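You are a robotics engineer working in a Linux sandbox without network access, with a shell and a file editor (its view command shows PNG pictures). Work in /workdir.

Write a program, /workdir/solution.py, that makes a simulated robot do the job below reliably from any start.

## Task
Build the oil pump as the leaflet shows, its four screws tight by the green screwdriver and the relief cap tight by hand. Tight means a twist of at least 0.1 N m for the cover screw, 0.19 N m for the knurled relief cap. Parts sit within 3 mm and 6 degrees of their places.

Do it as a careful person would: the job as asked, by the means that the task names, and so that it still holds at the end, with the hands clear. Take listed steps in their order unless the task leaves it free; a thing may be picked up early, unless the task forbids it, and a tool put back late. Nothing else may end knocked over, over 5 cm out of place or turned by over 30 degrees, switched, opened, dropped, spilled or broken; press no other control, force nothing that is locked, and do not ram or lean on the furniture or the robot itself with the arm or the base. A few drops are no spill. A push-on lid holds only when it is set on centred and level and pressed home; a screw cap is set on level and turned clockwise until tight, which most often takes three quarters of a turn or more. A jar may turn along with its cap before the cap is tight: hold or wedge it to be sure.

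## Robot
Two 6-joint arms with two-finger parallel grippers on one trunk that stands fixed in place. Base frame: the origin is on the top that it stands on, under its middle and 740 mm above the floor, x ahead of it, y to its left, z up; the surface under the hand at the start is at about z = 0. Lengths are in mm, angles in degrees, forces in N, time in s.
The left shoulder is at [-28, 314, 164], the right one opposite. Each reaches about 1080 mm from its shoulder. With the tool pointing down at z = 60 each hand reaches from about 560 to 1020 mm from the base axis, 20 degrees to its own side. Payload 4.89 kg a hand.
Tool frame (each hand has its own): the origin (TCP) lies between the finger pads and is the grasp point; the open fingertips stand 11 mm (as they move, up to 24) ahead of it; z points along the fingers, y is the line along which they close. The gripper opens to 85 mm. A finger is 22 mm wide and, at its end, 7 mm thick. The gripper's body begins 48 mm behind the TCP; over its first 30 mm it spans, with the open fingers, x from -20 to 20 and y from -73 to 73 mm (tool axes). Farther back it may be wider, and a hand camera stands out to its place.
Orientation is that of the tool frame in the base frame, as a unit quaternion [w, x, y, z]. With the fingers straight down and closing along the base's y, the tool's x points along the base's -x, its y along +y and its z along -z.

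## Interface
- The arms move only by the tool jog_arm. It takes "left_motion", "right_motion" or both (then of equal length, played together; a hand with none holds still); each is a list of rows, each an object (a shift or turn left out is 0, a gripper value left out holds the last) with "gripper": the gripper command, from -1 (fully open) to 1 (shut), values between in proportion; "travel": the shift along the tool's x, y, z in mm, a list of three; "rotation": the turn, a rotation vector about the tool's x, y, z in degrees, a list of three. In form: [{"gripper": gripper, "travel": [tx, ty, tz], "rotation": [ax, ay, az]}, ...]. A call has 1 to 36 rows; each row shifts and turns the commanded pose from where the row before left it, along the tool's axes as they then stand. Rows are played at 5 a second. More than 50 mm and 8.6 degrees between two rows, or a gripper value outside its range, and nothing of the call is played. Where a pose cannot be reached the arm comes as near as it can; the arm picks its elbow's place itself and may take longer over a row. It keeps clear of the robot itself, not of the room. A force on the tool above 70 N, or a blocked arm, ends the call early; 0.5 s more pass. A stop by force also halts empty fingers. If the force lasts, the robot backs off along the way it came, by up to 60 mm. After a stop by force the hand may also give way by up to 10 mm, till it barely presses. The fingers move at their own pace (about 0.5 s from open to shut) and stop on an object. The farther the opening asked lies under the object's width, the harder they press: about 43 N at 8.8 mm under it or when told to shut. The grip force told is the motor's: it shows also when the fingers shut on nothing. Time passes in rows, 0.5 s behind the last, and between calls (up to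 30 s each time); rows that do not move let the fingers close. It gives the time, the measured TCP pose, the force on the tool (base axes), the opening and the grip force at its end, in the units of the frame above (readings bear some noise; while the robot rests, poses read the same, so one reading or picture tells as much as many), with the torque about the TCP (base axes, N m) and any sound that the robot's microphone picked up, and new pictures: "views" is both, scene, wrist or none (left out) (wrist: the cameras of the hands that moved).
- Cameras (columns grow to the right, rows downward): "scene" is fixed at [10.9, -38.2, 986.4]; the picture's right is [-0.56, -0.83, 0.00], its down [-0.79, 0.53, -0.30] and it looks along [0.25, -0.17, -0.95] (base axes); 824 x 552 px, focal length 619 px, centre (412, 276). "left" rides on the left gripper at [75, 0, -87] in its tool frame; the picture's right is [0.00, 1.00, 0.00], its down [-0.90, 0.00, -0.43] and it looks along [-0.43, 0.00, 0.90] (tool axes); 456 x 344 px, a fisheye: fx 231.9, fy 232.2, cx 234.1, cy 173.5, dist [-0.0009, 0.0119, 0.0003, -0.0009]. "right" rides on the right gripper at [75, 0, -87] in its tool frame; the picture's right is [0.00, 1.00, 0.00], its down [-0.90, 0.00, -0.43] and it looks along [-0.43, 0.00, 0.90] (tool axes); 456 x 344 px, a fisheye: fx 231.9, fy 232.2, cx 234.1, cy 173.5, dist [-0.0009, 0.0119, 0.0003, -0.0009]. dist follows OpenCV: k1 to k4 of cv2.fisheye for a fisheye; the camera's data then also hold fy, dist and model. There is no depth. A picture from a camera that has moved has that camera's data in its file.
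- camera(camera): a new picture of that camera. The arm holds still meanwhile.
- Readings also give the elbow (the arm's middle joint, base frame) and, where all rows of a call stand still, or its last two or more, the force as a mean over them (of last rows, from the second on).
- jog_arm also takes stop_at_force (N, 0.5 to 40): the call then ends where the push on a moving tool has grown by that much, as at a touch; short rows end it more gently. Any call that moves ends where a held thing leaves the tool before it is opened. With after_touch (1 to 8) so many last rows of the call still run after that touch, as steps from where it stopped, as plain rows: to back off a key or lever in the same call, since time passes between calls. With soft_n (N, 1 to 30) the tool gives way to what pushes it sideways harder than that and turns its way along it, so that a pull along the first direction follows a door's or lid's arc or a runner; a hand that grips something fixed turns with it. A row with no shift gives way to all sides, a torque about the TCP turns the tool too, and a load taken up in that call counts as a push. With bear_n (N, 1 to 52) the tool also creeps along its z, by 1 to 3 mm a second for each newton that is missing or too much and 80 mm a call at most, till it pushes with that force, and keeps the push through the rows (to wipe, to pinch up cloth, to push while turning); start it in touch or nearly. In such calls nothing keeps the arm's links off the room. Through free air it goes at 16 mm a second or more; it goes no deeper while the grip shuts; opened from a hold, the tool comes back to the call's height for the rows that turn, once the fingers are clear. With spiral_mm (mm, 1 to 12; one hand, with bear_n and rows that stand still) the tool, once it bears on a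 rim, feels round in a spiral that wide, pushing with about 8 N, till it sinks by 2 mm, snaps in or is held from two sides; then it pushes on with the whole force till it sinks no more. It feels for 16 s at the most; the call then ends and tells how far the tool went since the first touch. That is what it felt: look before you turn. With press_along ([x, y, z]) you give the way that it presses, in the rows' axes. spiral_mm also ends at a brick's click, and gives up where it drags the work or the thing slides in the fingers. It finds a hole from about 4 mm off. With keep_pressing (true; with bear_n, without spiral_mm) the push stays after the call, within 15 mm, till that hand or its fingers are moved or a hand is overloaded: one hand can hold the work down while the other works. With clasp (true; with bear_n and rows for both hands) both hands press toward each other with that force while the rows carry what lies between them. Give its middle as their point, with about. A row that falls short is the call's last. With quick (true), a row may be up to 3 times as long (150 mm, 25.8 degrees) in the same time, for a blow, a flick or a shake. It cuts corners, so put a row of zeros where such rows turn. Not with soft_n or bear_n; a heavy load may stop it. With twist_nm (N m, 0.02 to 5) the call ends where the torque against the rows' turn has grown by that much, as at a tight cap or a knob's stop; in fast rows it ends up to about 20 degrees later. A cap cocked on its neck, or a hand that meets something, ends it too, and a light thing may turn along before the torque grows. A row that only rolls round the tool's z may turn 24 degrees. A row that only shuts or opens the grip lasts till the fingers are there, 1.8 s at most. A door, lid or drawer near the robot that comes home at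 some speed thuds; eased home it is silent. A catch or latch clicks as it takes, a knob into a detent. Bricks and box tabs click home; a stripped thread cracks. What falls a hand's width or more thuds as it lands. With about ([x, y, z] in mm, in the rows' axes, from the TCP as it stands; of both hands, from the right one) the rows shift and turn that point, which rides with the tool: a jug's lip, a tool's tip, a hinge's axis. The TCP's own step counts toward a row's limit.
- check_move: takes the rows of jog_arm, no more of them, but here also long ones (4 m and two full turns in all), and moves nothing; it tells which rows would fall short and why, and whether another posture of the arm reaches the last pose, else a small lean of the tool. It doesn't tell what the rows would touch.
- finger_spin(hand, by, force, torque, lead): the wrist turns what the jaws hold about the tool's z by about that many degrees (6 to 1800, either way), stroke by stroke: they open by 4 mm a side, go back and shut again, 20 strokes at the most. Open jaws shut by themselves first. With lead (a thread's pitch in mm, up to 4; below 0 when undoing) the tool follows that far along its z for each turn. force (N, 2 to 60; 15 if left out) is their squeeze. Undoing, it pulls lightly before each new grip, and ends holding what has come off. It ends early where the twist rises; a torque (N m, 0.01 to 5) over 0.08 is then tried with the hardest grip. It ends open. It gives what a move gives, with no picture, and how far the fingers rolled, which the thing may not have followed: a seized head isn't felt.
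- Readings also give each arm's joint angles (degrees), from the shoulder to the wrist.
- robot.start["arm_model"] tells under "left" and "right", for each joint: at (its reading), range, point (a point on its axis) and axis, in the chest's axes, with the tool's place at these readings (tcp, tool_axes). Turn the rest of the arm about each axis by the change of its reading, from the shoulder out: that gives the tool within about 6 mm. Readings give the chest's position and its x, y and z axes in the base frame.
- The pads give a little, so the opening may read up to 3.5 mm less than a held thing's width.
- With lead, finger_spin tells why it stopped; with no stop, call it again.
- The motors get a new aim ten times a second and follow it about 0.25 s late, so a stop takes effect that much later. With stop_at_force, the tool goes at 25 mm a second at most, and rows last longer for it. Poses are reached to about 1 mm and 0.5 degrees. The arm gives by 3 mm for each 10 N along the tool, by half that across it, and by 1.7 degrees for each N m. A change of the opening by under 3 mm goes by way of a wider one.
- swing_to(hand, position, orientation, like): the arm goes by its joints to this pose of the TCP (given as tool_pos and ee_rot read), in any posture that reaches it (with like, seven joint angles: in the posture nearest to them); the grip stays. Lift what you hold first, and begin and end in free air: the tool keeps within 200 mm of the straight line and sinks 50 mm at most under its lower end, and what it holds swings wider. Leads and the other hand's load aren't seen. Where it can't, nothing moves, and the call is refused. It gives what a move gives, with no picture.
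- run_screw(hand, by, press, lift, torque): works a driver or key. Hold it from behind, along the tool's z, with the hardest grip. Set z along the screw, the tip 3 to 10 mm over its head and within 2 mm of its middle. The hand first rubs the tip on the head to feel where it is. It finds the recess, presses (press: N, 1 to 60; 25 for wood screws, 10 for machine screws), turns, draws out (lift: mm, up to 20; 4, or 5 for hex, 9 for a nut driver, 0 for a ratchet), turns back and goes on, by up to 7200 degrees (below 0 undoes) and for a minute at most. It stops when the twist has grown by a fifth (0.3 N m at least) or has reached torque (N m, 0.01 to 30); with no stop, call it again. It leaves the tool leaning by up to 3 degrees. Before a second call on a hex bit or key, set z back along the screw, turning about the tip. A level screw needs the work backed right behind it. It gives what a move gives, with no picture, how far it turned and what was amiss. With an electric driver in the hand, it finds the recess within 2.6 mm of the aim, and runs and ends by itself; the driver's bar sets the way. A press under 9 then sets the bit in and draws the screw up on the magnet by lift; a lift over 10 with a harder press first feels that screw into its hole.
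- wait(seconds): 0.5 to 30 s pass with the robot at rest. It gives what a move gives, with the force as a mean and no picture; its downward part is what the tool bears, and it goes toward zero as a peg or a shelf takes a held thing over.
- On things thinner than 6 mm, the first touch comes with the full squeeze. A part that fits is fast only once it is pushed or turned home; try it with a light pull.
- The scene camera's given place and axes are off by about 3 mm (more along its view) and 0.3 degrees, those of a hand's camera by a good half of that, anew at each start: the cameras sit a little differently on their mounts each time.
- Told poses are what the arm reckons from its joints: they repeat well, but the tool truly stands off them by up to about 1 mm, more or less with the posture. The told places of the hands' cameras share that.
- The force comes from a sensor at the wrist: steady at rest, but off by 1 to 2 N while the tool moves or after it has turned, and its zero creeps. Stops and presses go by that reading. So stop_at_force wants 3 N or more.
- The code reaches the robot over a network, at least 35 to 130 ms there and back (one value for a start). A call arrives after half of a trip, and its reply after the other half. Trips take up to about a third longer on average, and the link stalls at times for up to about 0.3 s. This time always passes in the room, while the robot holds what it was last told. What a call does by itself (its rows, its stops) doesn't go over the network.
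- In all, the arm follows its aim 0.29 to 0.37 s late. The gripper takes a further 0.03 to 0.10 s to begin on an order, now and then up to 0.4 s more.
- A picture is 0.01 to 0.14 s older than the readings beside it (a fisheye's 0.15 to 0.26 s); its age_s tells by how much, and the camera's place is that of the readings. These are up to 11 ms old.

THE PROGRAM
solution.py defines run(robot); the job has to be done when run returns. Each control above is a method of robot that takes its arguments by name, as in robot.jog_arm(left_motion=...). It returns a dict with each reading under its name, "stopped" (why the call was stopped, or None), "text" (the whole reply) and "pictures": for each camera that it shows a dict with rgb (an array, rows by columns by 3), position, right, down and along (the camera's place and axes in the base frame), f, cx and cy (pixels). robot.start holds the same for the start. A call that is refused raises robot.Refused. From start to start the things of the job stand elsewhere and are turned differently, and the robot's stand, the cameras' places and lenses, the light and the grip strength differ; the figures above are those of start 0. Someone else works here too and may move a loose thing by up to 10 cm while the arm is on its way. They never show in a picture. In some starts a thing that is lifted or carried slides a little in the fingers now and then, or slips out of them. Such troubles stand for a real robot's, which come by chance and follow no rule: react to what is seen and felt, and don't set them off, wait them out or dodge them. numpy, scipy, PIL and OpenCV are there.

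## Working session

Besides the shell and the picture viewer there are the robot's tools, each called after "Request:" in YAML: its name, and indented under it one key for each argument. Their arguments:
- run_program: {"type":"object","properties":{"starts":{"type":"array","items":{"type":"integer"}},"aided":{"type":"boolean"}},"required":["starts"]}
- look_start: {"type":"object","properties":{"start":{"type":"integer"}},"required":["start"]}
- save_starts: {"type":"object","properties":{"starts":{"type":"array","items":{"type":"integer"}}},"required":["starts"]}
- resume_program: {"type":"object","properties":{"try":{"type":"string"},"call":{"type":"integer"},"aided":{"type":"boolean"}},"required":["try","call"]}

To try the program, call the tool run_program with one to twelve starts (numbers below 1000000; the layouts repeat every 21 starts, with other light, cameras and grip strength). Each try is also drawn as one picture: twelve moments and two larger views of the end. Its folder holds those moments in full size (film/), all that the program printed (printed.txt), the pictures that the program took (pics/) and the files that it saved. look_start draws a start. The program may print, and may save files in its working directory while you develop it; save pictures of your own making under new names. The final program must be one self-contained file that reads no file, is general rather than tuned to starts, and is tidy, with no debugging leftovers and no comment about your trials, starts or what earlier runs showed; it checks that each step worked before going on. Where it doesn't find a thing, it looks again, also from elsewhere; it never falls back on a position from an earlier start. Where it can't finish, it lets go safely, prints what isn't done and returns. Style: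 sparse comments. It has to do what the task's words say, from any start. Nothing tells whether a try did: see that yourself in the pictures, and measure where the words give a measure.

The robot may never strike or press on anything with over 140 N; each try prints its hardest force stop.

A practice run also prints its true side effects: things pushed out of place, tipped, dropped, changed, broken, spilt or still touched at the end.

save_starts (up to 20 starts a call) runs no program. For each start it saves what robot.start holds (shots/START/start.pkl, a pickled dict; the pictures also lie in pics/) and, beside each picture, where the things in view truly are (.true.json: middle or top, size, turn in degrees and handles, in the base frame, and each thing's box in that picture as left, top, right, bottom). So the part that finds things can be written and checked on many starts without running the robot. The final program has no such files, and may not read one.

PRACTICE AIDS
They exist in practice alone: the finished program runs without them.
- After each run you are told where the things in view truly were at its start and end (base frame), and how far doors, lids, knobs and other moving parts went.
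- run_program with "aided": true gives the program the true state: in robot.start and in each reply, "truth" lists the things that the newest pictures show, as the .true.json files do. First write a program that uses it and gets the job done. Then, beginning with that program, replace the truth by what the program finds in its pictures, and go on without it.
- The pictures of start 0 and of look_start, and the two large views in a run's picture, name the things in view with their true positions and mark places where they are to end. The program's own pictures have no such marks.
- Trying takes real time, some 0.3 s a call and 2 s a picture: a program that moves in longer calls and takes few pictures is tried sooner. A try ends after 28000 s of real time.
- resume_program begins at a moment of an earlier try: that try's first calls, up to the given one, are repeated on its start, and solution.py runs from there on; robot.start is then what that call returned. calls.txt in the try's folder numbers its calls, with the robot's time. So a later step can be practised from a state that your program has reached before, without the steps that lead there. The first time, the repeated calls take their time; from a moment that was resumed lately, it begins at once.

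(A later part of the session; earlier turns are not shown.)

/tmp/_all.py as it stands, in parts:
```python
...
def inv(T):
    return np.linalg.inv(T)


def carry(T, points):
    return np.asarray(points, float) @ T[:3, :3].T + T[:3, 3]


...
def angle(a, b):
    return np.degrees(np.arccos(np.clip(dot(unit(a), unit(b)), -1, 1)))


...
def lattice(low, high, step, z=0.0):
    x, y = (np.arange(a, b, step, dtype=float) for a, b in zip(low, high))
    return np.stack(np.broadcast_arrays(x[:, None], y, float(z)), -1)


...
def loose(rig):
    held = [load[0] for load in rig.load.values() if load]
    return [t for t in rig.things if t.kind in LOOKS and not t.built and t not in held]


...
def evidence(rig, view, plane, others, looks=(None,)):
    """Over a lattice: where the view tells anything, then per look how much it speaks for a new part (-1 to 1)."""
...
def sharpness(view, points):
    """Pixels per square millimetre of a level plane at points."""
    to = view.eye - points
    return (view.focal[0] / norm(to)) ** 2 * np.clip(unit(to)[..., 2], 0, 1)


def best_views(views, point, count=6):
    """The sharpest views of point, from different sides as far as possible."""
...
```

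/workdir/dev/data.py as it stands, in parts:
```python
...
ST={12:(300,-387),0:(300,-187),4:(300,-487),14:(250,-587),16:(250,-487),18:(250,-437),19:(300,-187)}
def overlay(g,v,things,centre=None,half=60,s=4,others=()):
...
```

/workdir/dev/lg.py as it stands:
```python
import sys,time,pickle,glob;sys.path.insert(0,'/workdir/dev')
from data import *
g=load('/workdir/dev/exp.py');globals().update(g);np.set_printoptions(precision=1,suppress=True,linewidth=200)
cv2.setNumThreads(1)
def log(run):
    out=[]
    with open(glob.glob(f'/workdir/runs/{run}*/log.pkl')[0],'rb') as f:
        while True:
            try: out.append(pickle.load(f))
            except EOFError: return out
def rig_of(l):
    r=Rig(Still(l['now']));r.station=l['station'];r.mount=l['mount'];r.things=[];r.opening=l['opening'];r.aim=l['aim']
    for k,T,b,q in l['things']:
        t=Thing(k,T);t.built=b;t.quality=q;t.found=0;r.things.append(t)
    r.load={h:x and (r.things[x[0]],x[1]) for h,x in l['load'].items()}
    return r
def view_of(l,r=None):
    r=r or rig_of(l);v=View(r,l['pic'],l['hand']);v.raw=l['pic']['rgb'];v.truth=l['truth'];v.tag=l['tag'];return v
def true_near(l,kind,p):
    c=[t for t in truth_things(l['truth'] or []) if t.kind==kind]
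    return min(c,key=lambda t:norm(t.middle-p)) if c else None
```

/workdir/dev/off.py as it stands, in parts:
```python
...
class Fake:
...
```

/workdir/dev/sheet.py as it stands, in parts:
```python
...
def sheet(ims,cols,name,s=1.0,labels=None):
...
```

```bash
cd /workdir && cat exps/e4.py; ls runs | tr '\n' ' '; grep -n "" runs/026_start8/printed.txt | cut -c1-260 | head -90
```

```text
def run(robot):
    r=setup(robot,(250,-487));r.things[0].solids[2,3:5]=60;r.things[0].solids[2,6]=60
    for h,eye in(('left',(330,0,400)),('left',(230,230,420)),('left',(120,260,420)),('right',(200,-260,450)),('right',(80,-300,480))):
        z=unit(np.array([0,0,350.])-eye);best=None
        for roll in range(0,360,30):
            C=aligned(z,eye)@turn(Z,roll)
            T=C@turn(Y,25)@pose(-CAMERA)
            c=r.clearance(h,joints(h,T),r.hand_balls(h),other=None)[0]
            if best is None or c>best[0]: best=(c,T)
        try: r.go(h,best[1]);r.read(robot.wait(seconds=.5));pic(r,h,str(eye))
        except Setback as e: print(eye,best[0],e)
002_start1 003_start0 004_start0 005_start0 006_start2 007_start10 008_start10 009_start8 010_start10 011_start10 012_start10 013_start13 014_start13 015_start13 016_start13 017_start13 018_start13 019_start13 020_start0 020_start12 021_start0 021_start14 021_start16 021_start18 021_start19 021_start4 022_start16 023_start16 024_start16 025_start16 026_start3 026_start8 1:[159 p27 c91] BALKED right ['head pan, tilt: [-42.3, 59.6]'] [-103.6  -35.3  138.9   80.2  100.   -52.5] [-111.  -36.  139.   79.   99. -109.] [-10.  -15.3 105.   89.8  90.    0. ]
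2:[222 p39 c131] survey [ 299.9 -586.9    0.3] Counter({'dowel': 2}) missing Counter() real 296
3:[222 p39 c131] TAKE dowel [ -40.4 -173.    24.5] tilt 0 right cost 0.9 w8/24 pitch 0 to [ 0.  45.  16.5]
4:[260 p40 c136]   there True true-belief [ 0.7 -0.2  0.2] tilt 0
5:[266 p40 c139]   gap 8.0 off [0.5 0.  0.4]
6:[272 p41 c144]   hover gap 8.0 true-belief [ 0.5 -0.1 -0. ] tilt 0 held [ 0.5  0.  47.1]
7:[272 p41 c144]   station [-0.5 -0.   0. ]
8:[280 p41 c147]   sink [-0.4 44.5 15.8] ['head pan, tilt: [-42.3, 59.6]', "stopped in row 14 (right hand): the force on the tool changed by as much as was asked; the commanded pose now lies on the row's line, as far along as the tool got"]
9:[286 p42 c153] DONE dowel true-belief [ 0.  -1.1 -0.3] tilt 0
10:[286 p42 c153] TAKE dowel [ -40.1 -210.7   24.5] tilt 0 right cost 0.6 w8/24 pitch 0 to [  0.  -45.   16.5]
11:[292 p43 c158]   there True true-belief [ 0.5 -0.5  0.2] tilt 0
12:[297 p43 c161]   gap 8.0 off [-0.1  0.  -0.2]
13:[303 p44 c166]   hover gap 8.0 true-belief [ 0.5 -0.2 -0.1] tilt 0 held [-0.   0.1 46.5]
14:[303 p44 c166]   station [-0.5 -0.1  0. ]
15:[312 p44 c169]   sink [  0.1 -45.3  16. ] ['head pan, tilt: [-42.3, 59.6]', "stopped in row 14 (right hand): the force on the tool changed by as much as was asked; the commanded pose now lies on the row's line, as far along as the tool got"]
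16:[318 p45 c175] DONE dowel true-belief [ 0.1 -1.1 -0.3] tilt 0
17:[318 p45 c175] TAKE housing [108.2 182.5   8.7] tilt 0 right cost 1.3 w58/74 pitch 0 to [ 0.  0. 28.]
18:[327 p46 c181]   there True true-belief [ 0.2 -0.9  0. ] tilt 0
19:[334 p46 c184]   gap 58.1 off [ 0.6  0.  -0.1]
20:[341 p47 c189]   hover gap 58.1 true-belief [0.5 0.7 0.7] tilt 0 held [ 0.  -0.4 23.4]
21:[341 p47 c189]   station [-0.5 -0.1  0. ]
22:[352 p47 c192]   sink [-0.3 -0.  27.5] ['head pan, tilt: [-42.3, 59.6]', "stopped in row 29 (right hand): the force on the tool changed by as much as was asked; the commanded pose now lies on the row's line, as far along as the tool got"]
23:[358 p48 c198] DONE housing true-belief [ 0.1 -0.1 -0.3] tilt 0
24:[358 p48 c198] TAKE drive [222.9 275.4  33.2] tilt 0 right cost 0.6 w12/28 pitch 0 to [ 0.  16.  17.5]
25:[366 p49 c203]   there True true-belief [ 0.7 -1.1  0.5] tilt 0
26:[372 p49 c206]   gap 11.9 off [ 0.1  0.  -0.1]
27:[380 p50 c211]   hover gap 11.9 true-belief [ 0.1  0.2 -0.1] tilt 0 held [ 0.3 -0.  70.5]
28:[380 p50 c211]   station [-0.1  0.   0. ]
29:[390 p50 c214]   sink [-0.2 15.5 16.7] ['head pan, tilt: [-42.3, 59.6]', "stopped in row 19 (right hand): the force on the tool changed by as much as was asked; the commanded pose now lies on the row's line, as far along as the tool got"]
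30:[396 p51 c220] DONE drive true-belief [ 0.1 -0.1 -0.3] tilt 0
31:[396 p51 c220] TAKE idler [  82.4 -103.1   18.3] tilt 90 right cost 17.8 w37/53 pitch 72 to [-130.  -120.    -0.3]
32:[404 p52 c225]   there True true-belief [ 1.4 -1.1  0.4] tilt 90
33:[410 p52 c228]   gap 38.1 off [-0.2  0.  -0.1]
34:[421 p53 c235]   hover gap 38.1 true-belief [ 0.4 -0.3 -1.3] tilt 1 held [-23.9  -0.1  26.7]
35:[428 p53 c237]   sink [-129.7 -119.6    1. ] ['head pan, tilt: [-42.3, 59.6]', "stopped in row 13 (right hand): the force on the tool changed by as much as was asked; the commanded pose now lies on the row's line, as far along as the tool got"]
36:[433 p53 c241] TAKE idler [-129.6 -119.6   25.2] tilt 0 right cost 0.7 w12/28 pitch 0 to [  0.  -16.   17.5]
37:[441 p54 c247]   there True true-belief [0.9 0.1 0.5] tilt 0
38:[446 p54 c250]   gap 11.5 off [0. 0. 0.]
39:[452 p55 c255]   hover gap 11.5 true-belief [-0.2  0.1  0.1] tilt 0 held [ 0.3 -0.  59.7]
40:[452 p55 c255]   station [-0.6  0.1  0. ]
41:[459 p55 c258]   sink [ -0.9 -16.4  33.4] ['head pan, tilt: [-42.3, 59.6]', "stopped in row 8 (right hand): the force on the tool changed by as much as was asked; the commanded pose now lies on the row's line, as far along as the tool got"]
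42:[461 p55 c259]   bear (11,) {} [ -0.1 -18.   32.3] ['head pan, tilt: [-42.3, 59.6]']
43:[465 p55 c260]   bear (11,) {'twist': 18} [  1.2 -18.6  28.7] ['head pan, tilt: [-42.3, 59.6]']
44:[467 p55 c261]   sink [  0.6 -18.5  28.6] ['head pan, tilt: [-42.3, 59.6]', "stopped in row 3 (right hand): the force on the tool changed by as much as was asked; the commanded pose now lies on the row's line, as far along as the tool got"]
45:[468 p55 c262]   bear (11,) {} [  0.8 -18.   28.9] ['head pan, tilt: [-42.3, 59.6]']
46:[473 p55 c263]   bear (11,) {'twist': 18} [  1.6 -18.5  27.1] ['head pan, tilt: [-42.3, 59.6]']
47:[474 p55 c264]   sink [  0.9 -18.3  27.1] ['head pan, tilt: [-42.3, 59.6]', "stopped in row 4 (right hand): the force on the tool changed by as much as was asked; the commanded pose now lies on the row's line, as far along as the tool got"]
48:[476 p55 c265]   bear (11,) {} [  0.9 -18.2  27.2] ['head pan, tilt: [-42.3, 59.6]']
49:[481 p55 c266]   bear (11,) {'twist': 18} [  2.2 -18.8  26.7] ['head pan, tilt: [-42.3, 59.6]']
50:[498 p55 c267]   bear (11,) {'spiral_mm': 4} [  0.9 -18.1  26. ] ['the right tool went since the first touch: [2.2, -1.9, -0.9]', 'head pan, tilt: [-42.3, 59.6]']
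51:[513 p55 c268]   bear (11,) {'spiral_mm': 6} [ -1.8 -12.7  13.2] ['the right tool went since the first touch: [-3.2, 5.1, -12.8]', 'head pan, tilt: [-42.3, 59.6]', 'stopped in row 5 (right hand): it sank and bears again, or is held from two sides; the comma
52:[514 p55 c269]   sink [ -1.5 -12.5  15.7] ['head pan, tilt: [-42.3, 59.6]']
53:[519 p56 c275] DONE idler true-belief [ 0.1 -1.1 -0.3] tilt 0
54:[519 p56 c275] TAKE cover [112.4  43.5   5.7] tilt 0 right cost 1.5 w58/74 pitch 0 to [ 0.  0. 46.]
55:[525 p57 c280]   there True true-belief [ 0.6 -0.  -0. ] tilt 0
56:[532 p57 c283]   gap 58.1 off [-0.1  0.   0.2]
57:[538 p58 c289]   hover gap 58.1 true-belief [-0.1  0.   0.3] tilt 0 held [ 0.1 -0.3 22.7]
58:[538 p58 c289]   station [-0.3 -0.2  0. ]
59:[549 p58 c292]   sink [-0.3 -0.4 45.8] ['head pan, tilt: [-42.3, 59.6]', "stopped in row 36 (right hand): the force on the tool changed by as much as was asked; the commanded pose now lies on the row's line, as far along as the tool got"]
60:[555 p59 c298] DONE cover true-belief [ 0.1 -0.1 -0.3] tilt 0
61:[555 p59 c298] TAKE bush [145.1 311.3   9.7] tilt 0 right cost 1.1 w25/41 pitch 0 to [ 0. 16. 47.]
62:[564 p60 c304]   there True true-belief [ 0.4 -0.8  0. ] tilt 0
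63:[570 p60 c307]   gap 25.9 off [ 0.2  0.  -0. ]
64:[577 p61 c312]   hover gap 25.9 true-belief [ 0.2 -0.9  0. ] tilt 0 held [-0.3 -0.1 37.6]
65:[577 p61 c312]   station [-0.4 -0.3 -0. ]
66:[588 p61 c315]   sink [-0.3 14.9 46.6] ['head pan, tilt: [-42.3, 59.6]', "stopped in row 36 (right hand): the force on the tool changed by as much as was asked; the commanded pose now lies on the row's line, as far along as the tool got"]
67:[593 p62 c321] DONE bush true-belief [ 0.1 -1.1 -0.3] tilt 0
68:[593 p62 c321] TAKE bush [-165.9  -45.5    9.7] tilt 0 right cost 4.3 w25/41 pitch 23 to [  0. -16.  47.]
69:[602 p63 c327]   there True true-belief [-0.3 -0.8  0. ] tilt 0
70:[608 p63 c330]   gap 25.9 off [ 0.4  0.  -0.4]
71:trying again: a straight move ended early: stopped in row 6 (right hand): the held thing left the tool; the commanded pose is now the measured one
72:[640 p68 c350] searched [-164.3  -47.   104.1] 130 [('bush', array([-161.8,  -28.9,   11.2]), 72, 0.81), ('spring', array([-64.4, -20.7,  12.7]), 0, 0.66)]
73:[640 p68 c350] TAKE bush [-161.8  -28.9   11.2] tilt 72 left cost 10.7 w25/34 pitch 36 to [110.   40.   -0.3]
74:trying again: no free way
75:[652 p68 c351] TAKE bush [-161.8  -28.9   11.2] tilt 72 left cost 10.7 w25/34 pitch 36 to [110.   40.   -0.3]
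76:trying again: no free way
77:[658 p68 c352] TAKE bush [-161.8  -28.9   11.2] tilt 72 left cost 10.7 w25/34 pitch 36 to [110.   40.   -0.3]
78:trying again: no free way
79:[663 p68 c353] TAKE bush [-161.8  -28.9   11.2] tilt 72 left cost 10.7 w25/34 pitch 36 to [110.   40.   -0.3]
80:trying again: no free way
81:[669 p68 c354] TAKE bush [-161.8  -28.9   11.2] tilt 72 left cost 10.7 w25/34 pitch 36 to [110.   40.   -0.3]
82:trying again: no free way
83:[674 p68 c355] TAKE bush [-161.8  -28.9   11.2] tilt 72 left cost 10.7 w25/34 pitch 36 to [110.   40.   -0.3]
84:trying again: no free way
85:[680 p68 c356] TAKE bush [-161.8  -28.9   11.2] tilt 72 left cost 10.7 w25/34 pitch 36 to [110.   40.   -0.3]
86:trying again: no free way
87:[687 p68 c357] TAKE bush [-161.8  -28.9   11.2] tilt 72 left cost 10.7 w25/34 pitch 36 to [110.   40.   -0.3]
88:trying again: no free way
89:Traceback (most recent call last):
90:  File "solution.py", line 1638, in run
```

```bash
cd /workdir && for r in 013 014 015 016 017 018 019; do echo "== $r"; ls runs/${r}_start13; cut -c1-260 runs/${r}_start13/printed.txt | tail -22; done 2>&1 | head -190
```

```text
== 013
calls.txt
film
film.png
pics
printed.txt
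solution.py
-- dowel left 0
plan dowel 0 5.4 21.0 150 165
Traceback (most recent call last):
  File "solution.py", line 621, in run
    h,Q,held=anytake(r,th,goal,lift=10)
             ~~~~~~~^^^^^^^^^^^^^^^^^^^
  File "solution.py", line 614, in anytake
    print('--',th.kind,h,p); return (h,)+take(r,h,th,goal,pitches=(p,),**k)
                                         ~~~~^^^^^^^^^^^^^^^^^^^^^^^^^^^^^^
  File "solution.py", line 588, in take
    r.go(h,P@shift(z=-60),[P],[th]); pic(r,h,'pre')
    ~~~~^^^^^^^^^^^^^^^^^^^^^^^^^^^
  File "solution.py", line 493, in go
    return self.follow(hand, path)
           ~~~~~~~~~~~^^^^^^^^^^^^
  File "solution.py", line 464, in follow
    raise Setback("the arm fell short")
<run_path>.Setback: the arm fell short
== 014
calls.txt
film
film.png
pics
printed.txt
solution.py
  File "<frozen runpy>", line 203, in _run_module_as_main
  File "<frozen runpy>", line 88, in _run_code
  File "solution.py", line 627, in run
    h,Q,held=anytake(r,th,S@shift(0,45,17),lift=10)
             ~~~~~~~^^^^^^^^^^^^^^^^^^^^^^^^^^^^^^^
  File "solution.py", line 614, in anytake
    print('--',th.kind,h,p); return (h,)+take(r,h,th,goal,pitches=(p,),**k)
                                         ~~~~^^^^^^^^^^^^^^^^^^^^^^^^^^^^^^
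  File "solution.py", line 588, in take
    r.go(h,P@shift(z=-60),[P],[th]); pic(r,h,'pre')
    ~~~~^^^^^^^^^^^^^^^^^^^^^^^^^^^
  File "solution.py", line 493, in go
    return self.follow(hand, path)
           ~~~~~~~~~~~^^^^^^^^^^^^
  File "solution.py", line 622, in follow
    try: old(h,path)
         ~~~^^^^^^^^
  File "solution.py", line 464, in follow
    raise Setback("the arm fell short")
<run_path>.Setback: the arm fell short
== 015
calls.txt
film
film.png
pics
pics.pkl
printed.txt
solution.py
     part at [ 300.2 -171.6   49.2]
   truth [([300.0, -172.0, 82.0], 45.0, 0)]
down | 102.4 [300.1, -171.7, 88.5] F [0.1, 0.4, -0.3] M [-0.05, 0.01, 0.03] gap 12.2 42.4 | stopped in row 20 (right hand): the force on the tool changed by as much as was asked; the commanded pose now lies on the row's line, as far along as the tool got []
     part at [ 300.3 -171.5   17.5]
   truth [([300.0, -171.0, 51.0], 45.0, 0)]
bear | 105.3 [300.2, -171.7, 88.4] F [-2.3, -1.0, 8.0] M [-0.05, 0.04, 0.02] gap 12.2 42.6 | None []
     part at [ 300.4 -171.5   17.4]
   truth [([300.0, -171.0, 51.0], 45.0, 0)]
   truth [([300.0, -171.0, 51.0], 45.0, 0)]
plan idler 0 5.6 7.2 -63 -90
-- idler right 0
plan idler 0 5.6 7.2 -63 -90
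at | 115.7 [171.9, -95.5, 59.6] F [-0.8, 1.4, -0.3] M [-0.2, -0.11, 0.02] gap 28.2 0.0 | None []
shut | 117.1 [171.9, -95.5, 59.7] F [-0.4, 1.5, 0.0] M [-0.26, -0.02, 0.02] gap 12.2 42.9 | None []
up | 118.8 [171.8, -95.5, 119.7] F [-0.5, 1.0, -2.2] M [-0.14, -0.08, -0.02] gap 12.2 42.5 | None []
   truth [([172.0, -96.0, 86.0], -108.0, 0)]
above | 123.6 [299.5, -202.3, 107.9] F [0.8, 0.1, -2.9] M [-0.02, 0.1, 0.01] gap 12.2 42.6 | None []
     part at [ 299.6 -203.    48.7]
   truth [([300.0, -203.0, 74.0], -136.0, 0)]
down | 128.0 [299.9, -202.3, 76.8] F [0.2, 0.1, 1.6] M [0.01, 0.01, 0.01] gap 12.2 42.2 | stopped in row 18 (right hand): the force on the tool changed by as much as was asked; the commanded pose now lies on the row's line, as far along as the tool got []
     part at [ 300.  -203.    17.6]
   truth [([300.0, -203.0, 43.0], -136.0, 0)]
== 016
calls.txt
film
film.png
pics
pics.pkl
printed.txt
solution.py
   truth [([299.0, -278.0, 65.0], -179.0, 1)]
spiral | 357.1 [300.4, -272.7, 85.4] F [0.3, -0.1, 1.3] M [-0.04, 0.04, -0.01] gap 13.1 43.2 | stopped in row 3 (right hand): it sank and bears again, or is held from two sides; the commanded pose is now the measured one ['the right tool went since the first t
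     part at [ 300.3 -278.8   44.1]
   truth [([300.0, -279.0, 57.0], -180.0, 1)]
   truth [([300.0, -279.0, 57.0], -180.0, 0)]
plan cap 0 8.0 13.5 -95 -105
-- cap right 0
plan cap 0 8.0 13.5 -95 -105
at | 366.8 [453.5, -248.0, 39.7] F [0.6, -0.4, 1.0] M [0.07, 0.08, 0.0] gap 48.0 0.1 | None []
shut | 368.1 [453.4, -247.9, 39.4] F [1.3, -0.2, 1.1] M [0.04, 0.22, -0.01] gap 31.7 42.8 | None []
up | 369.9 [453.1, -247.7, 99.1] F [1.7, -0.7, -1.4] M [0.09, 0.24, -0.02] gap 31.7 43.0 | None []
   truth [([453.0, -248.0, 79.0], -5.0, 0)]
above | 373.3 [300.0, -279.1, 108.7] F [1.6, -0.1, -0.9] M [0.01, 0.23, 0.0] gap 31.7 43.1 | None []
     part at [ 299.8 -279.3   69.3]
   truth [([300.0, -279.0, 88.0], -14.0, 0)]
down | 377.0 [300.2, -279.6, 84.2] F [0.1, -0.7, -2.9] M [0.07, -0.07, 0.0] gap 31.7 42.6 | stopped in row 15 (right hand): the force on the tool changed by as much as was asked; the commanded pose now lies on the row's line, as far along as the tool got []
     part at [ 300.1 -279.8   44.8]
   truth [([300.0, -279.0, 63.0], -14.0, 0)]
bear | 380.0 [300.3, -279.6, 84.1] F [-2.9, -1.2, 5.2] M [0.12, -0.06, 0.01] gap 31.7 42.8 | None []
     part at [ 300.1 -279.8   44.7]
   truth [([300.0, -279.0, 63.0], -14.0, 0)]
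   truth [([300.0, -279.0, 63.0], -14.0, 0)]
== 017
calls.txt
film
film.png
pics
pics.pkl
printed.txt
solution.py
at | 385.7 [300.1, -279.4, 88.6] F [-0.5, -0.2, 0.1] M [0.02, -0.08, 0.01] gap 40.3 0.0 | None []
   truth [([300.0, -279.0, 63.0], -14.0, 0)]
spin | 429.5 [300.3, -279.4, 85.4] F [7.5, -10.1, -3.2] M [1.4, 1.0, 0.01] gap 47.7 0.0 | None ['fingers rolled: 720.0', 'strokes: 5']
[  1.6 -24.5 149.  123.8  90.  106.3]
   truth [([300.0, -279.0, 60.0], -15.0, 0)]
spin | 468.6 [300.0, -279.4, 84.1] F [6.0, -8.3, -3.5] M [1.16, 0.79, 0.02] gap 47.4 0.1 | the twist at the wrist rose to the torque asked for ['fingers rolled: 346.0', 'strokes: 4', 'stopped: the twist at the wrist rose to the torque asked for']
[  1.4 -24.5 149.3 124.3  89.9  62.7]
   truth [([300.0, -279.0, 59.0], -12.0, 0)]
spin | 481.6 [299.9, -279.2, 84.4] F [6.3, -8.9, -2.9] M [1.23, 0.85, 0.01] gap 47.4 0.0 | the twist at the wrist rose to the torque asked for ['fingers rolled: 0.0', 'strokes: 2', 'stopped: the twist at the wrist rose to the torque asked for']
[  1.4 -24.5 149.2 124.2  89.8  69.7]
   truth [([300.0, -279.0, 59.0], -13.0, 0)]
spin | 494.8 [300.0, -278.6, 84.7] F [6.6, -9.0, -3.6] M [1.25, 0.87, 0.03] gap 46.4 0.0 | the twist at the wrist rose to the torque asked for ['fingers rolled: 0.0', 'strokes: 2', 'stopped: the twist at the wrist rose to the torque asked for']
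[  1.4 -24.6 149.2 124.   89.7  75.8]
   truth [([300.0, -279.0, 59.0], -13.0, 0)]
== 018
calls.txt
film
film.png
pics
pics.pkl
printed.txt
solution.py
   truth [([451.0, -428.0, 75.0], -93.0, 2)]
733
295 55 2.2888095378875732
54 [(np.float64(333.02106209371516), np.int64(30), np.int64(1), np.int64(0), np.float64(8.60540758479923)), (np.float64(333.02106209371516), np.int64(46), np.int64(1), np.int64(0), np.float64(8.605407584799224)), (np.float64(333.0210620937153), np.int64(21), n
[[   0.87   -0.5     0.    330.  ]
 [   0.5     0.87    0.   -150.  ]
 [   0.      0.      1.    250.  ]
 [   0.      0.      0.      1.  ]] [[ 47.  19. 128. 237.  77.   0.]] [[ 27.  32.  60.   2.  93.   0.]
 [ 24. -16.  90.  74.  90.  -6.]]
   truth [([335.0, -149.0, 352.0], 22.0, 87)]
at | 332.6 [323.2, -137.5, 334.8] F [-1.0, -2.4, 3.2] M [0.38, 0.31, 0.15] gap 40.3 0.0 | None []
r | 332.6 [341.8, -144.6, 410.2] F [-7.0, 5.4, -0.1] M [0.05, -0.04, 1.11] gap 33.3 42.4 | None []
shut | 334.3 [323.2, -137.4, 334.7] F [-0.7, -1.7, 2.8] M [0.29, 0.32, 0.14] gap 5.8 40.6 | None []
r | 334.3 [341.7, -144.7, 410.2] F [-7.3, 4.8, 0.7] M [0.12, -0.13, 1.14] gap 33.3 42.5 | None []
   truth [([341.0, -148.0, 343.0], -147.0, 94)]
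at | 344.1 [331.1, -150.3, 440.1] F [-6.1, 7.5, 0.9] M [-1.01, -0.81, -0.03] gap 54.7 0.2 | None []
shut | 345.5 [331.2, -150.4, 440.6] F [-7.2, 8.3, 1.9] M [-1.23, -1.01, -0.01] gap 33.9 43.2 | None []
l | 345.5 [323.0, -137.6, 334.5] F [-0.5, -3.0, 2.6] M [0.55, 0.41, 0.12] gap 5.8 40.4 | None []
   truth [([335.0, -149.0, 350.0], 22.0, 87)]
over | 359.0 [320.2, -144.2, 264.6] F [-4.9, 5.3, 1.2] M [-0.71, -0.64, 0.0] gap 33.9 43.1 | None []
   truth [([324.0, -145.0, 175.0], -11.0, 87)]
   truth [([320.0, -144.0, 47.0], -166.0, 0), ([280.0, -144.0, 47.0], -14.0, 0), ([320.0, -230.0, 47.0], 34.0, 0), ([280.0, -230.0, 47.0], -134.0, 0)]
== 019
calls.txt
film
film.png
pics
pics.pkl
printed.txt
solution.py
run | 572.0 [280.0, -144.8, 259.8] F [-1.3, 0.3, -2.7] M [-0.04, -0.17, -0.01] gap 33.6 43.1 | None ['turned: 602.0']
[ 29.9 -21.4 119.6  97.   91.2 133.3] [  1.47374915  -1.26934329 103.16007113]
   truth [([320.0, -144.0, 42.0], 63.0, 0), ([280.0, -144.0, 46.0], 85.0, 0), ([320.0, -230.0, 47.0], 34.0, 0), ([280.0, -230.0, 47.0], -134.0, 0)]
   truth [([279.0, -149.0, 171.0], -102.0, 86)]
run | 617.4 [278.8, -144.1, 257.8] F [-1.2, 1.3, -1.9] M [-0.17, -0.18, 0.0] gap 33.6 43.1 | None ['turned: 726.0']
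[ 30.8 -21.2 119.8  97.5  92.1 118.2] [ 1.67857237 -1.99105304 87.16693943]
   truth [([320.0, -144.0, 42.0], 63.0, 0), ([280.0, -144.0, 44.0], 99.0, 0), ([320.0, -230.0, 47.0], 34.0, 0), ([280.0, -230.0, 47.0], -134.0, 0)]
   truth [([279.0, -148.0, 169.0], -82.0, 86)]
run | 660.5 [280.5, -144.0, 250.4] F [-5.9, 6.9, 1.9] M [-0.98, -0.74, -0.06] gap 33.6 42.8 | the twist has grown ['turned: 613.0', 'stopped: the twist has grown']
[ 29.5 -23.4 123.  102.   90.6   6.6] [ -0.2126094   -2.53516231 -23.18307642]
   truth [([320.0, -144.0, 42.0], 63.0, 0), ([280.0, -144.0, 42.0], -148.0, 0), ([320.0, -230.0, 47.0], 34.0, 0), ([280.0, -230.0, 47.0], -134.0, 0)]
   truth [([284.0, -142.0, 161.0], 28.0, 87)]
```

```bash
cd /workdir && cut -c1-250 runs/019_start13/printed.txt | head -70; sed -n '/^def run(robot)/,$p' runs/019_start13/solution.py
```

```text
over | 361.7 [319.8, -144.0, 264.7] F [-4.7, 6.2, 0.7] M [-0.84, -0.61, -0.02] gap 33.9 43.1 | None []
run | 424.8 [319.9, -145.3, 259.2] F [-1.2, 0.8, -2.4] M [-0.13, -0.16, 0.0] gap 33.6 43.1 | None ['turned: 734.0']
[ 26.4 -18.  117.8  99.9  90.8 124.2] [ 0.15980849 -0.99374422 97.63468855]
   truth [([320.0, -144.0, 45.0], -180.0, 0), ([280.0, -144.0, 47.0], -14.0, 0), ([320.0, -230.0, 47.0], 34.0, 0), ([280.0, -230.0, 47.0], -134.0, 0)]
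   truth [([320.0, -149.0, 170.0], -95.0, 87)]
run | 470.2 [319.6, -144.8, 257.7] F [-2.0, 2.2, -1.8] M [-0.31, -0.27, -0.01] gap 33.6 42.8 | None ['turned: 725.0']
[ 26.7 -17.8 117.9 100.1  91.2 109. ] [ 0.54064354 -1.34604359 81.97809384]
   truth [([320.0, -144.0, 43.0], -165.0, 0), ([280.0, -144.0, 47.0], -14.0, 0), ([320.0, -230.0, 47.0], 34.0, 0), ([280.0, -230.0, 47.0], -134.0, 0)]
   truth [([321.0, -149.0, 168.0], -79.0, 87)]
run | 503.2 [320.4, -144.4, 250.5] F [-3.1, 3.7, 0.8] M [-0.5, -0.41, -0.01] gap 33.6 42.7 | the twist has grown ['turned: 501.0', 'stopped: the twist has grown']
[ 26.6 -18.  119.4 102.1  91.   62.7] [ 0.0777898  -1.39194838 35.87868341]
   truth [([320.0, -144.0, 42.0], 63.0, 0), ([280.0, -144.0, 47.0], -14.0, 0), ([320.0, -230.0, 47.0], 34.0, 0), ([280.0, -230.0, 47.0], -134.0, 0)]
   truth [([324.0, -146.0, 161.0], -31.0, 87)]
over | 508.2 [280.6, -143.5, 264.5] F [-4.8, 5.9, 0.5] M [-0.8, -0.65, -0.01] gap 33.6 42.4 | None []
run | 572.0 [280.0, -144.8, 259.8] F [-1.3, 0.3, -2.7] M [-0.04, -0.17, -0.01] gap 33.6 43.1 | None ['turned: 602.0']
[ 29.9 -21.4 119.6  97.   91.2 133.3] [  1.47374915  -1.26934329 103.16007113]
   truth [([320.0, -144.0, 42.0], 63.0, 0), ([280.0, -144.0, 46.0], 85.0, 0), ([320.0, -230.0, 47.0], 34.0, 0), ([280.0, -230.0, 47.0], -134.0, 0)]
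   truth [([279.0, -149.0, 171.0], -102.0, 86)]
run | 617.4 [278.8, -144.1, 257.8] F [-1.2, 1.3, -1.9] M [-0.17, -0.18, 0.0] gap 33.6 43.1 | None ['turned: 726.0']
[ 30.8 -21.2 119.8  97.5  92.1 118.2] [ 1.67857237 -1.99105304 87.16693943]
   truth [([320.0, -144.0, 42.0], 63.0, 0), ([280.0, -144.0, 44.0], 99.0, 0), ([320.0, -230.0, 47.0], 34.0, 0), ([280.0, -230.0, 47.0], -134.0, 0)]
   truth [([279.0, -148.0, 169.0], -82.0, 86)]
run | 660.5 [280.5, -144.0, 250.4] F [-5.9, 6.9, 1.9] M [-0.98, -0.74, -0.06] gap 33.6 42.8 | the twist has grown ['turned: 613.0', 'stopped: the twist has grown']
[ 29.5 -23.4 123.  102.   90.6   6.6] [ -0.2126094   -2.53516231 -23.18307642]
   truth [([320.0, -144.0, 42.0], 63.0, 0), ([280.0, -144.0, 42.0], -148.0, 0), ([320.0, -230.0, 47.0], 34.0, 0), ([280.0, -230.0, 47.0], -134.0, 0)]
   truth [([284.0, -142.0, 161.0], 28.0, 87)]
over | 665.6 [280.1, -227.5, 264.4] F [-4.8, 5.6, 0.3] M [-0.78, -0.63, 0.0] gap 33.6 42.8 | None []
run | 724.3 [275.1, -222.7, 254.5] F [-0.2, -0.4, -2.7] M [0.05, 0.0, -0.01] gap 33.6 42.8 | it turns freely and follows no thread ['turned: 520.0', 'stopped: it turns freely and follows no thread']
[ 16.7 -30.8 125.   91.7  91.6 141.5] [  3.25034213  -1.33850034 124.56145283]
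   truth [([320.0, -144.0, 42.0], 63.0, 0), ([280.0, -144.0, 42.0], -148.0, 0), ([320.0, -230.0, 47.0], 34.0, 0), ([280.0, -230.0, 47.0], 114.0, 0)]
   truth [([273.0, -226.0, 165.0], -120.0, 86)]
over | 731.9 [317.5, -231.7, 265.2] F [-4.9, 5.5, -0.4] M [-0.77, -0.63, 0.0] gap 33.6 42.9 | None []
run | 794.9 [308.0, -228.5, 249.5] F [-5.1, 4.9, 0.6] M [-0.65, -0.68, -0.03] gap 33.6 43.2 | the bit has found no recess ['turned: 0.0', 'stopped: the bit has found no recess']
[ 12.9 -30.2 126.6  98.5  90.7   6.9] [ 0.34572934 -2.29461506 -6.19341887]
   truth [([320.0, -144.0, 42.0], 63.0, 0), ([280.0, -144.0, 42.0], -148.0, 0), ([320.0, -230.0, 47.0], 34.0, 0), ([280.0, -230.0, 47.0], 114.0, 0)]
   truth [([311.0, -228.0, 160.0], 12.0, 88)]
def run(robot):
    r=Rig(robot); r.station=S=shift(300,-187); r.pics=[]; h='right'
    r.opening[h]=0
    T0=r.tool(h)
    for (x,y),off in zip(((20,43),(-20,43),(-20,-43),(20,-43)),((0,0),(1.5,0),(0,2.5),(-3,-2))):
        T=T0.copy(); T[:2,3]=[300+x+off[0],-187+y+off[1]]
        r.line(h,shift(z=25)@T,15); r.line(h,T,10); say(r,h,'over')
        for i in range(3):
            r.read(robot.run_screw(hand=h,by=3600,press=10,lift=4,torque=0.25)); say(r,h,'run'); print(r.q(h),rotvec(inv(T0)@r.tool(h))); p=pic(r,h);tell(p,'screw');tell(p,'driver')
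            if r.now['stopped']: break
        r.aim[h]=r.tool(h); r.line(h,shift(z=35)@r.tool(h),10)
```

View /workdir/runs/018_start13/film.png

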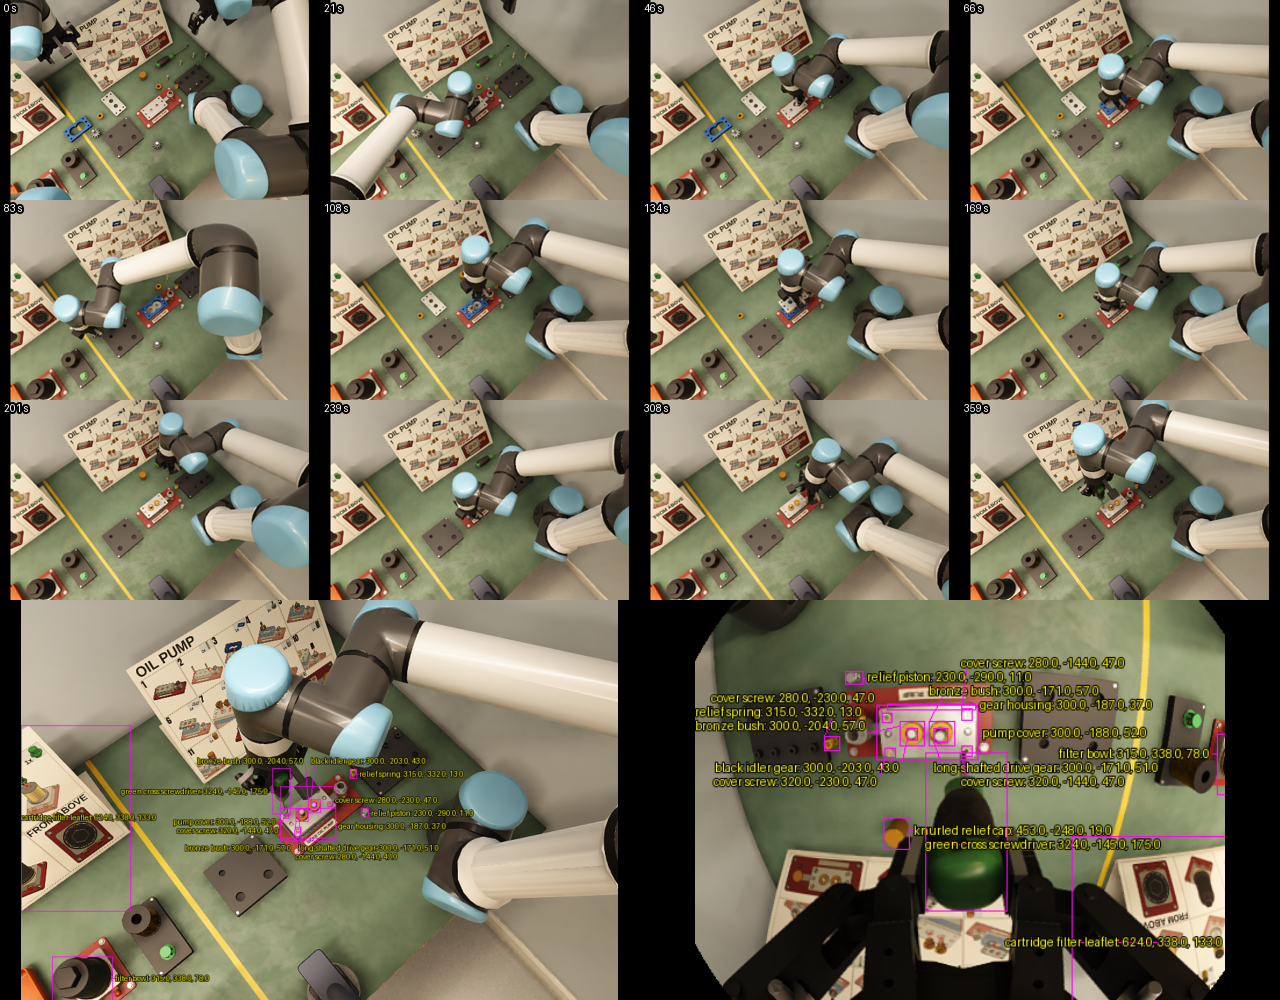

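```bash
cd /workdir && export OMP_NUM_THREADS=1 && cat > /tmp/g1.py <<'E'
import sys;sys.path.insert(0,'/workdir/dev')
from lg import *
L=log('026_start8');l=L[39];r=rig_of(l)
for t in loose(r): print(t.kind,carry(inv(r.station),t.middle),int(angle(t.axis,Z)),round(float(t.quality),2))
gh=[t for t in loose(r) if t.kind=='dowel'][2:]
V=[view_of(x,None) for x in L[8:39]]
for v in V: v.T=v.told@r.mount[v.hand]
ims=[]
for t in gh:
    for v in best_views(V,t.middle,4): ims.append(overlay(g,v,[t],half=50,s=3))
sheet(ims,4,'a')
E
python3 /tmp/g1.py
```

```text
dowel [ -40.4 -173.    24.5] 0 0.38
dowel [ -40.1 -210.7   24.5] 0 0.08
cover [112.4  43.5   5.7] 0 0.85
driver [ 153.5 -215.    13.8] 86 0.66
cap [155.1 -48.   18.7] 0 0.78
housing [108.2 182.5   8.7] 0 0.84
bush [-165.9  -45.5    9.7] 0 0.77
idler [  82.4 -103.1   18.3] 90 0.66
drive [222.9 275.4  33.2] 0 0.54
bush [145.1 311.3   9.7] 0 0.64
dowel [202.4 138.1   3.6] 89 0.6
spring [-64.7 -21.   12.7] 0 0.71
piston [-130.8 -236.    10.7] 0 0.85
screw [  58.6 -349.8   19.6] 0 0.85
screw [ -90.1 -184.5   19.7] 0 0.85
screw [ 101.5 -199.2   19.6] 0 0.73
screw [  67.6 -144.3   19.7] 0 0.75
dowel [-51.6 -15.8   5.3] 90 0.38
```

View /workdir/v/a.png

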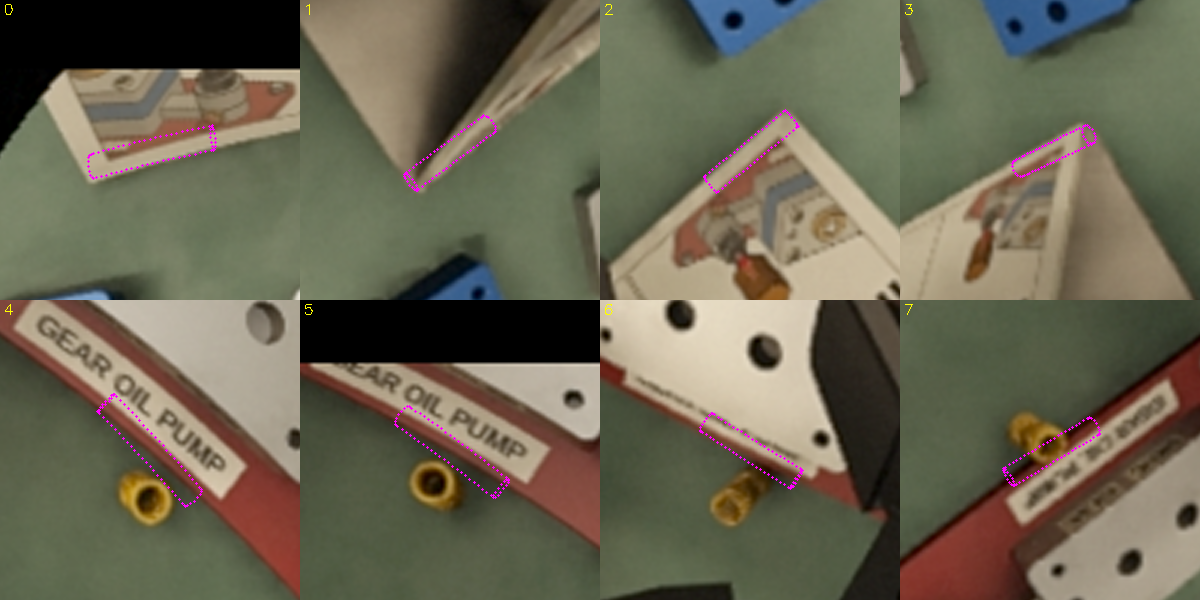

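```bash
cd /workdir && export OMP_NUM_THREADS=1 && cat > /tmp/g2.py <<'E'
import sys;sys.path.insert(0,'/workdir/dev')
from lg import *
ims=[]
for run in('026_start8','026_start3'):
    L=log(run);l=L[39];r=rig_of(l)
    lf=[t for t in r.things if t.kind=='leaflet'][0];print(carry(inv(r.station),lf.T[:3,3]),r.station[:3,3])
    print({(tuple(t['centre']),t['yaw'],t['tilt'],str(t.get('size'))) for x in L[:40] for t in x['truth'] if 'pump leaflet' in t['name'] or ('leaflet' in t['name'] and 'filter' not in t['name'])})
    V=[view_of(x,None) for x in L[8:35]]
    for v in V: v.T=v.told@r.mount[v.hand]
    plane = lattice((130, -370), (300, 330), 2.0)
    seen = np.max([evidence(r, v, carry(r.station, plane), ())[1] * -np.float32(sharpness(v, carry(r.station, plane)) > 0.15) for v in V], 0)
    im=np.dstack([np.uint8(np.clip(seen*127+128,0,255))]*3);p=carry(inv(r.station),lf.T[:3,3])
    cv2.rectangle(im,(int((p[1]-211+370)/2),int((p[0]-130)/2)),(int((p[1]+211+370)/2),90),(255,0,0),1);ims.append(im)
sheet(ims,1,'a',3)
E
python3 /tmp/g2.py
```

```text
[214. -46.   0.] [ 299.9 -586.9    0.3]
{((610.0, -631.0, 133.0), -85.0, 0, '[420.0, 193.0, 265.0]')}
[224.  14.  -0.] [ 300.7 -187.5   -0.5]
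{((619.0, -174.0, 133.0), -91.0, 0, '[420.0, 193.0, 265.0]')}
```

View /workdir/v/a.png

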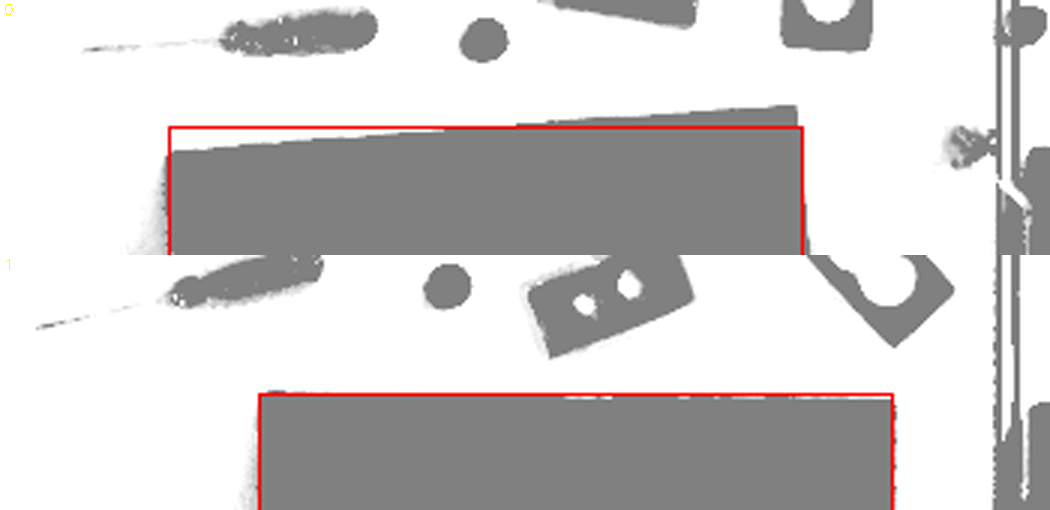

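```bash
cd /workdir && export OMP_NUM_THREADS=1 && ls shots | tr '\n' ' '; cat > /tmp/g3.py <<'E'
import sys;sys.path.insert(0,'/workdir/dev')
from lg import *
A={**{n:(300,-187) for n in (0,1,3,6,7,9,10,11,13,15,19)},**{n:(300,-487) for n in(2,4,5,17)},8:(300,-587),**ST}
for n in range(20):
    f=Fake(n);s=np.r_[A[n],0]
    print(n,[(t['name'][:12],list(map(int,t['centre']-s)),t['yaw']) for t in f.start['truth'] if 'leaflet' in t['name'] or 'screwdriver' in t['name']])
E
python3 /tmp/g3.py
```

```text
0 1 10 11 12 13 14 15 16 17 18 19 2 3 4 5 6 7 8 9 0 [('oil pump lea', [324, 25, 133], -89.0)]
1 [('oil pump lea', [321, -14, 133], -89.0)]
2 []
3 [('oil pump lea', [319, 13, 133], -91.0)]
4 [('cartridge fi', [324, 525, 133], -90.0)]
5 []
6 [('green cross ', [91, -256, 15], -80.0)]
7 [('green cross ', [149, -225, 15], -91.0)]
8 []
9 [('green cross ', [153, -202, 15], -95.0)]
10 [('oil pump lea', [325, -16, 133], -90.0)]
11 [('green cross ', [95, -246, 15], -90.0)]
12 []
13 [('green cross ', [151, -241, 15], -92.0)]
14 [('cartridge fi', [324, 525, 133], -90.0)]
15 [('oil pump lea', [326, -28, 133], -90.0)]
16 [('cartridge fi', [324, 525, 133], -90.0)]
17 [('cartridge fi', [324, 525, 133], -90.0)]
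18 [('cartridge fi', [324, 525, 133], -90.0)]
19 [('green cross ', [167, -218, 15], -84.0)]
```

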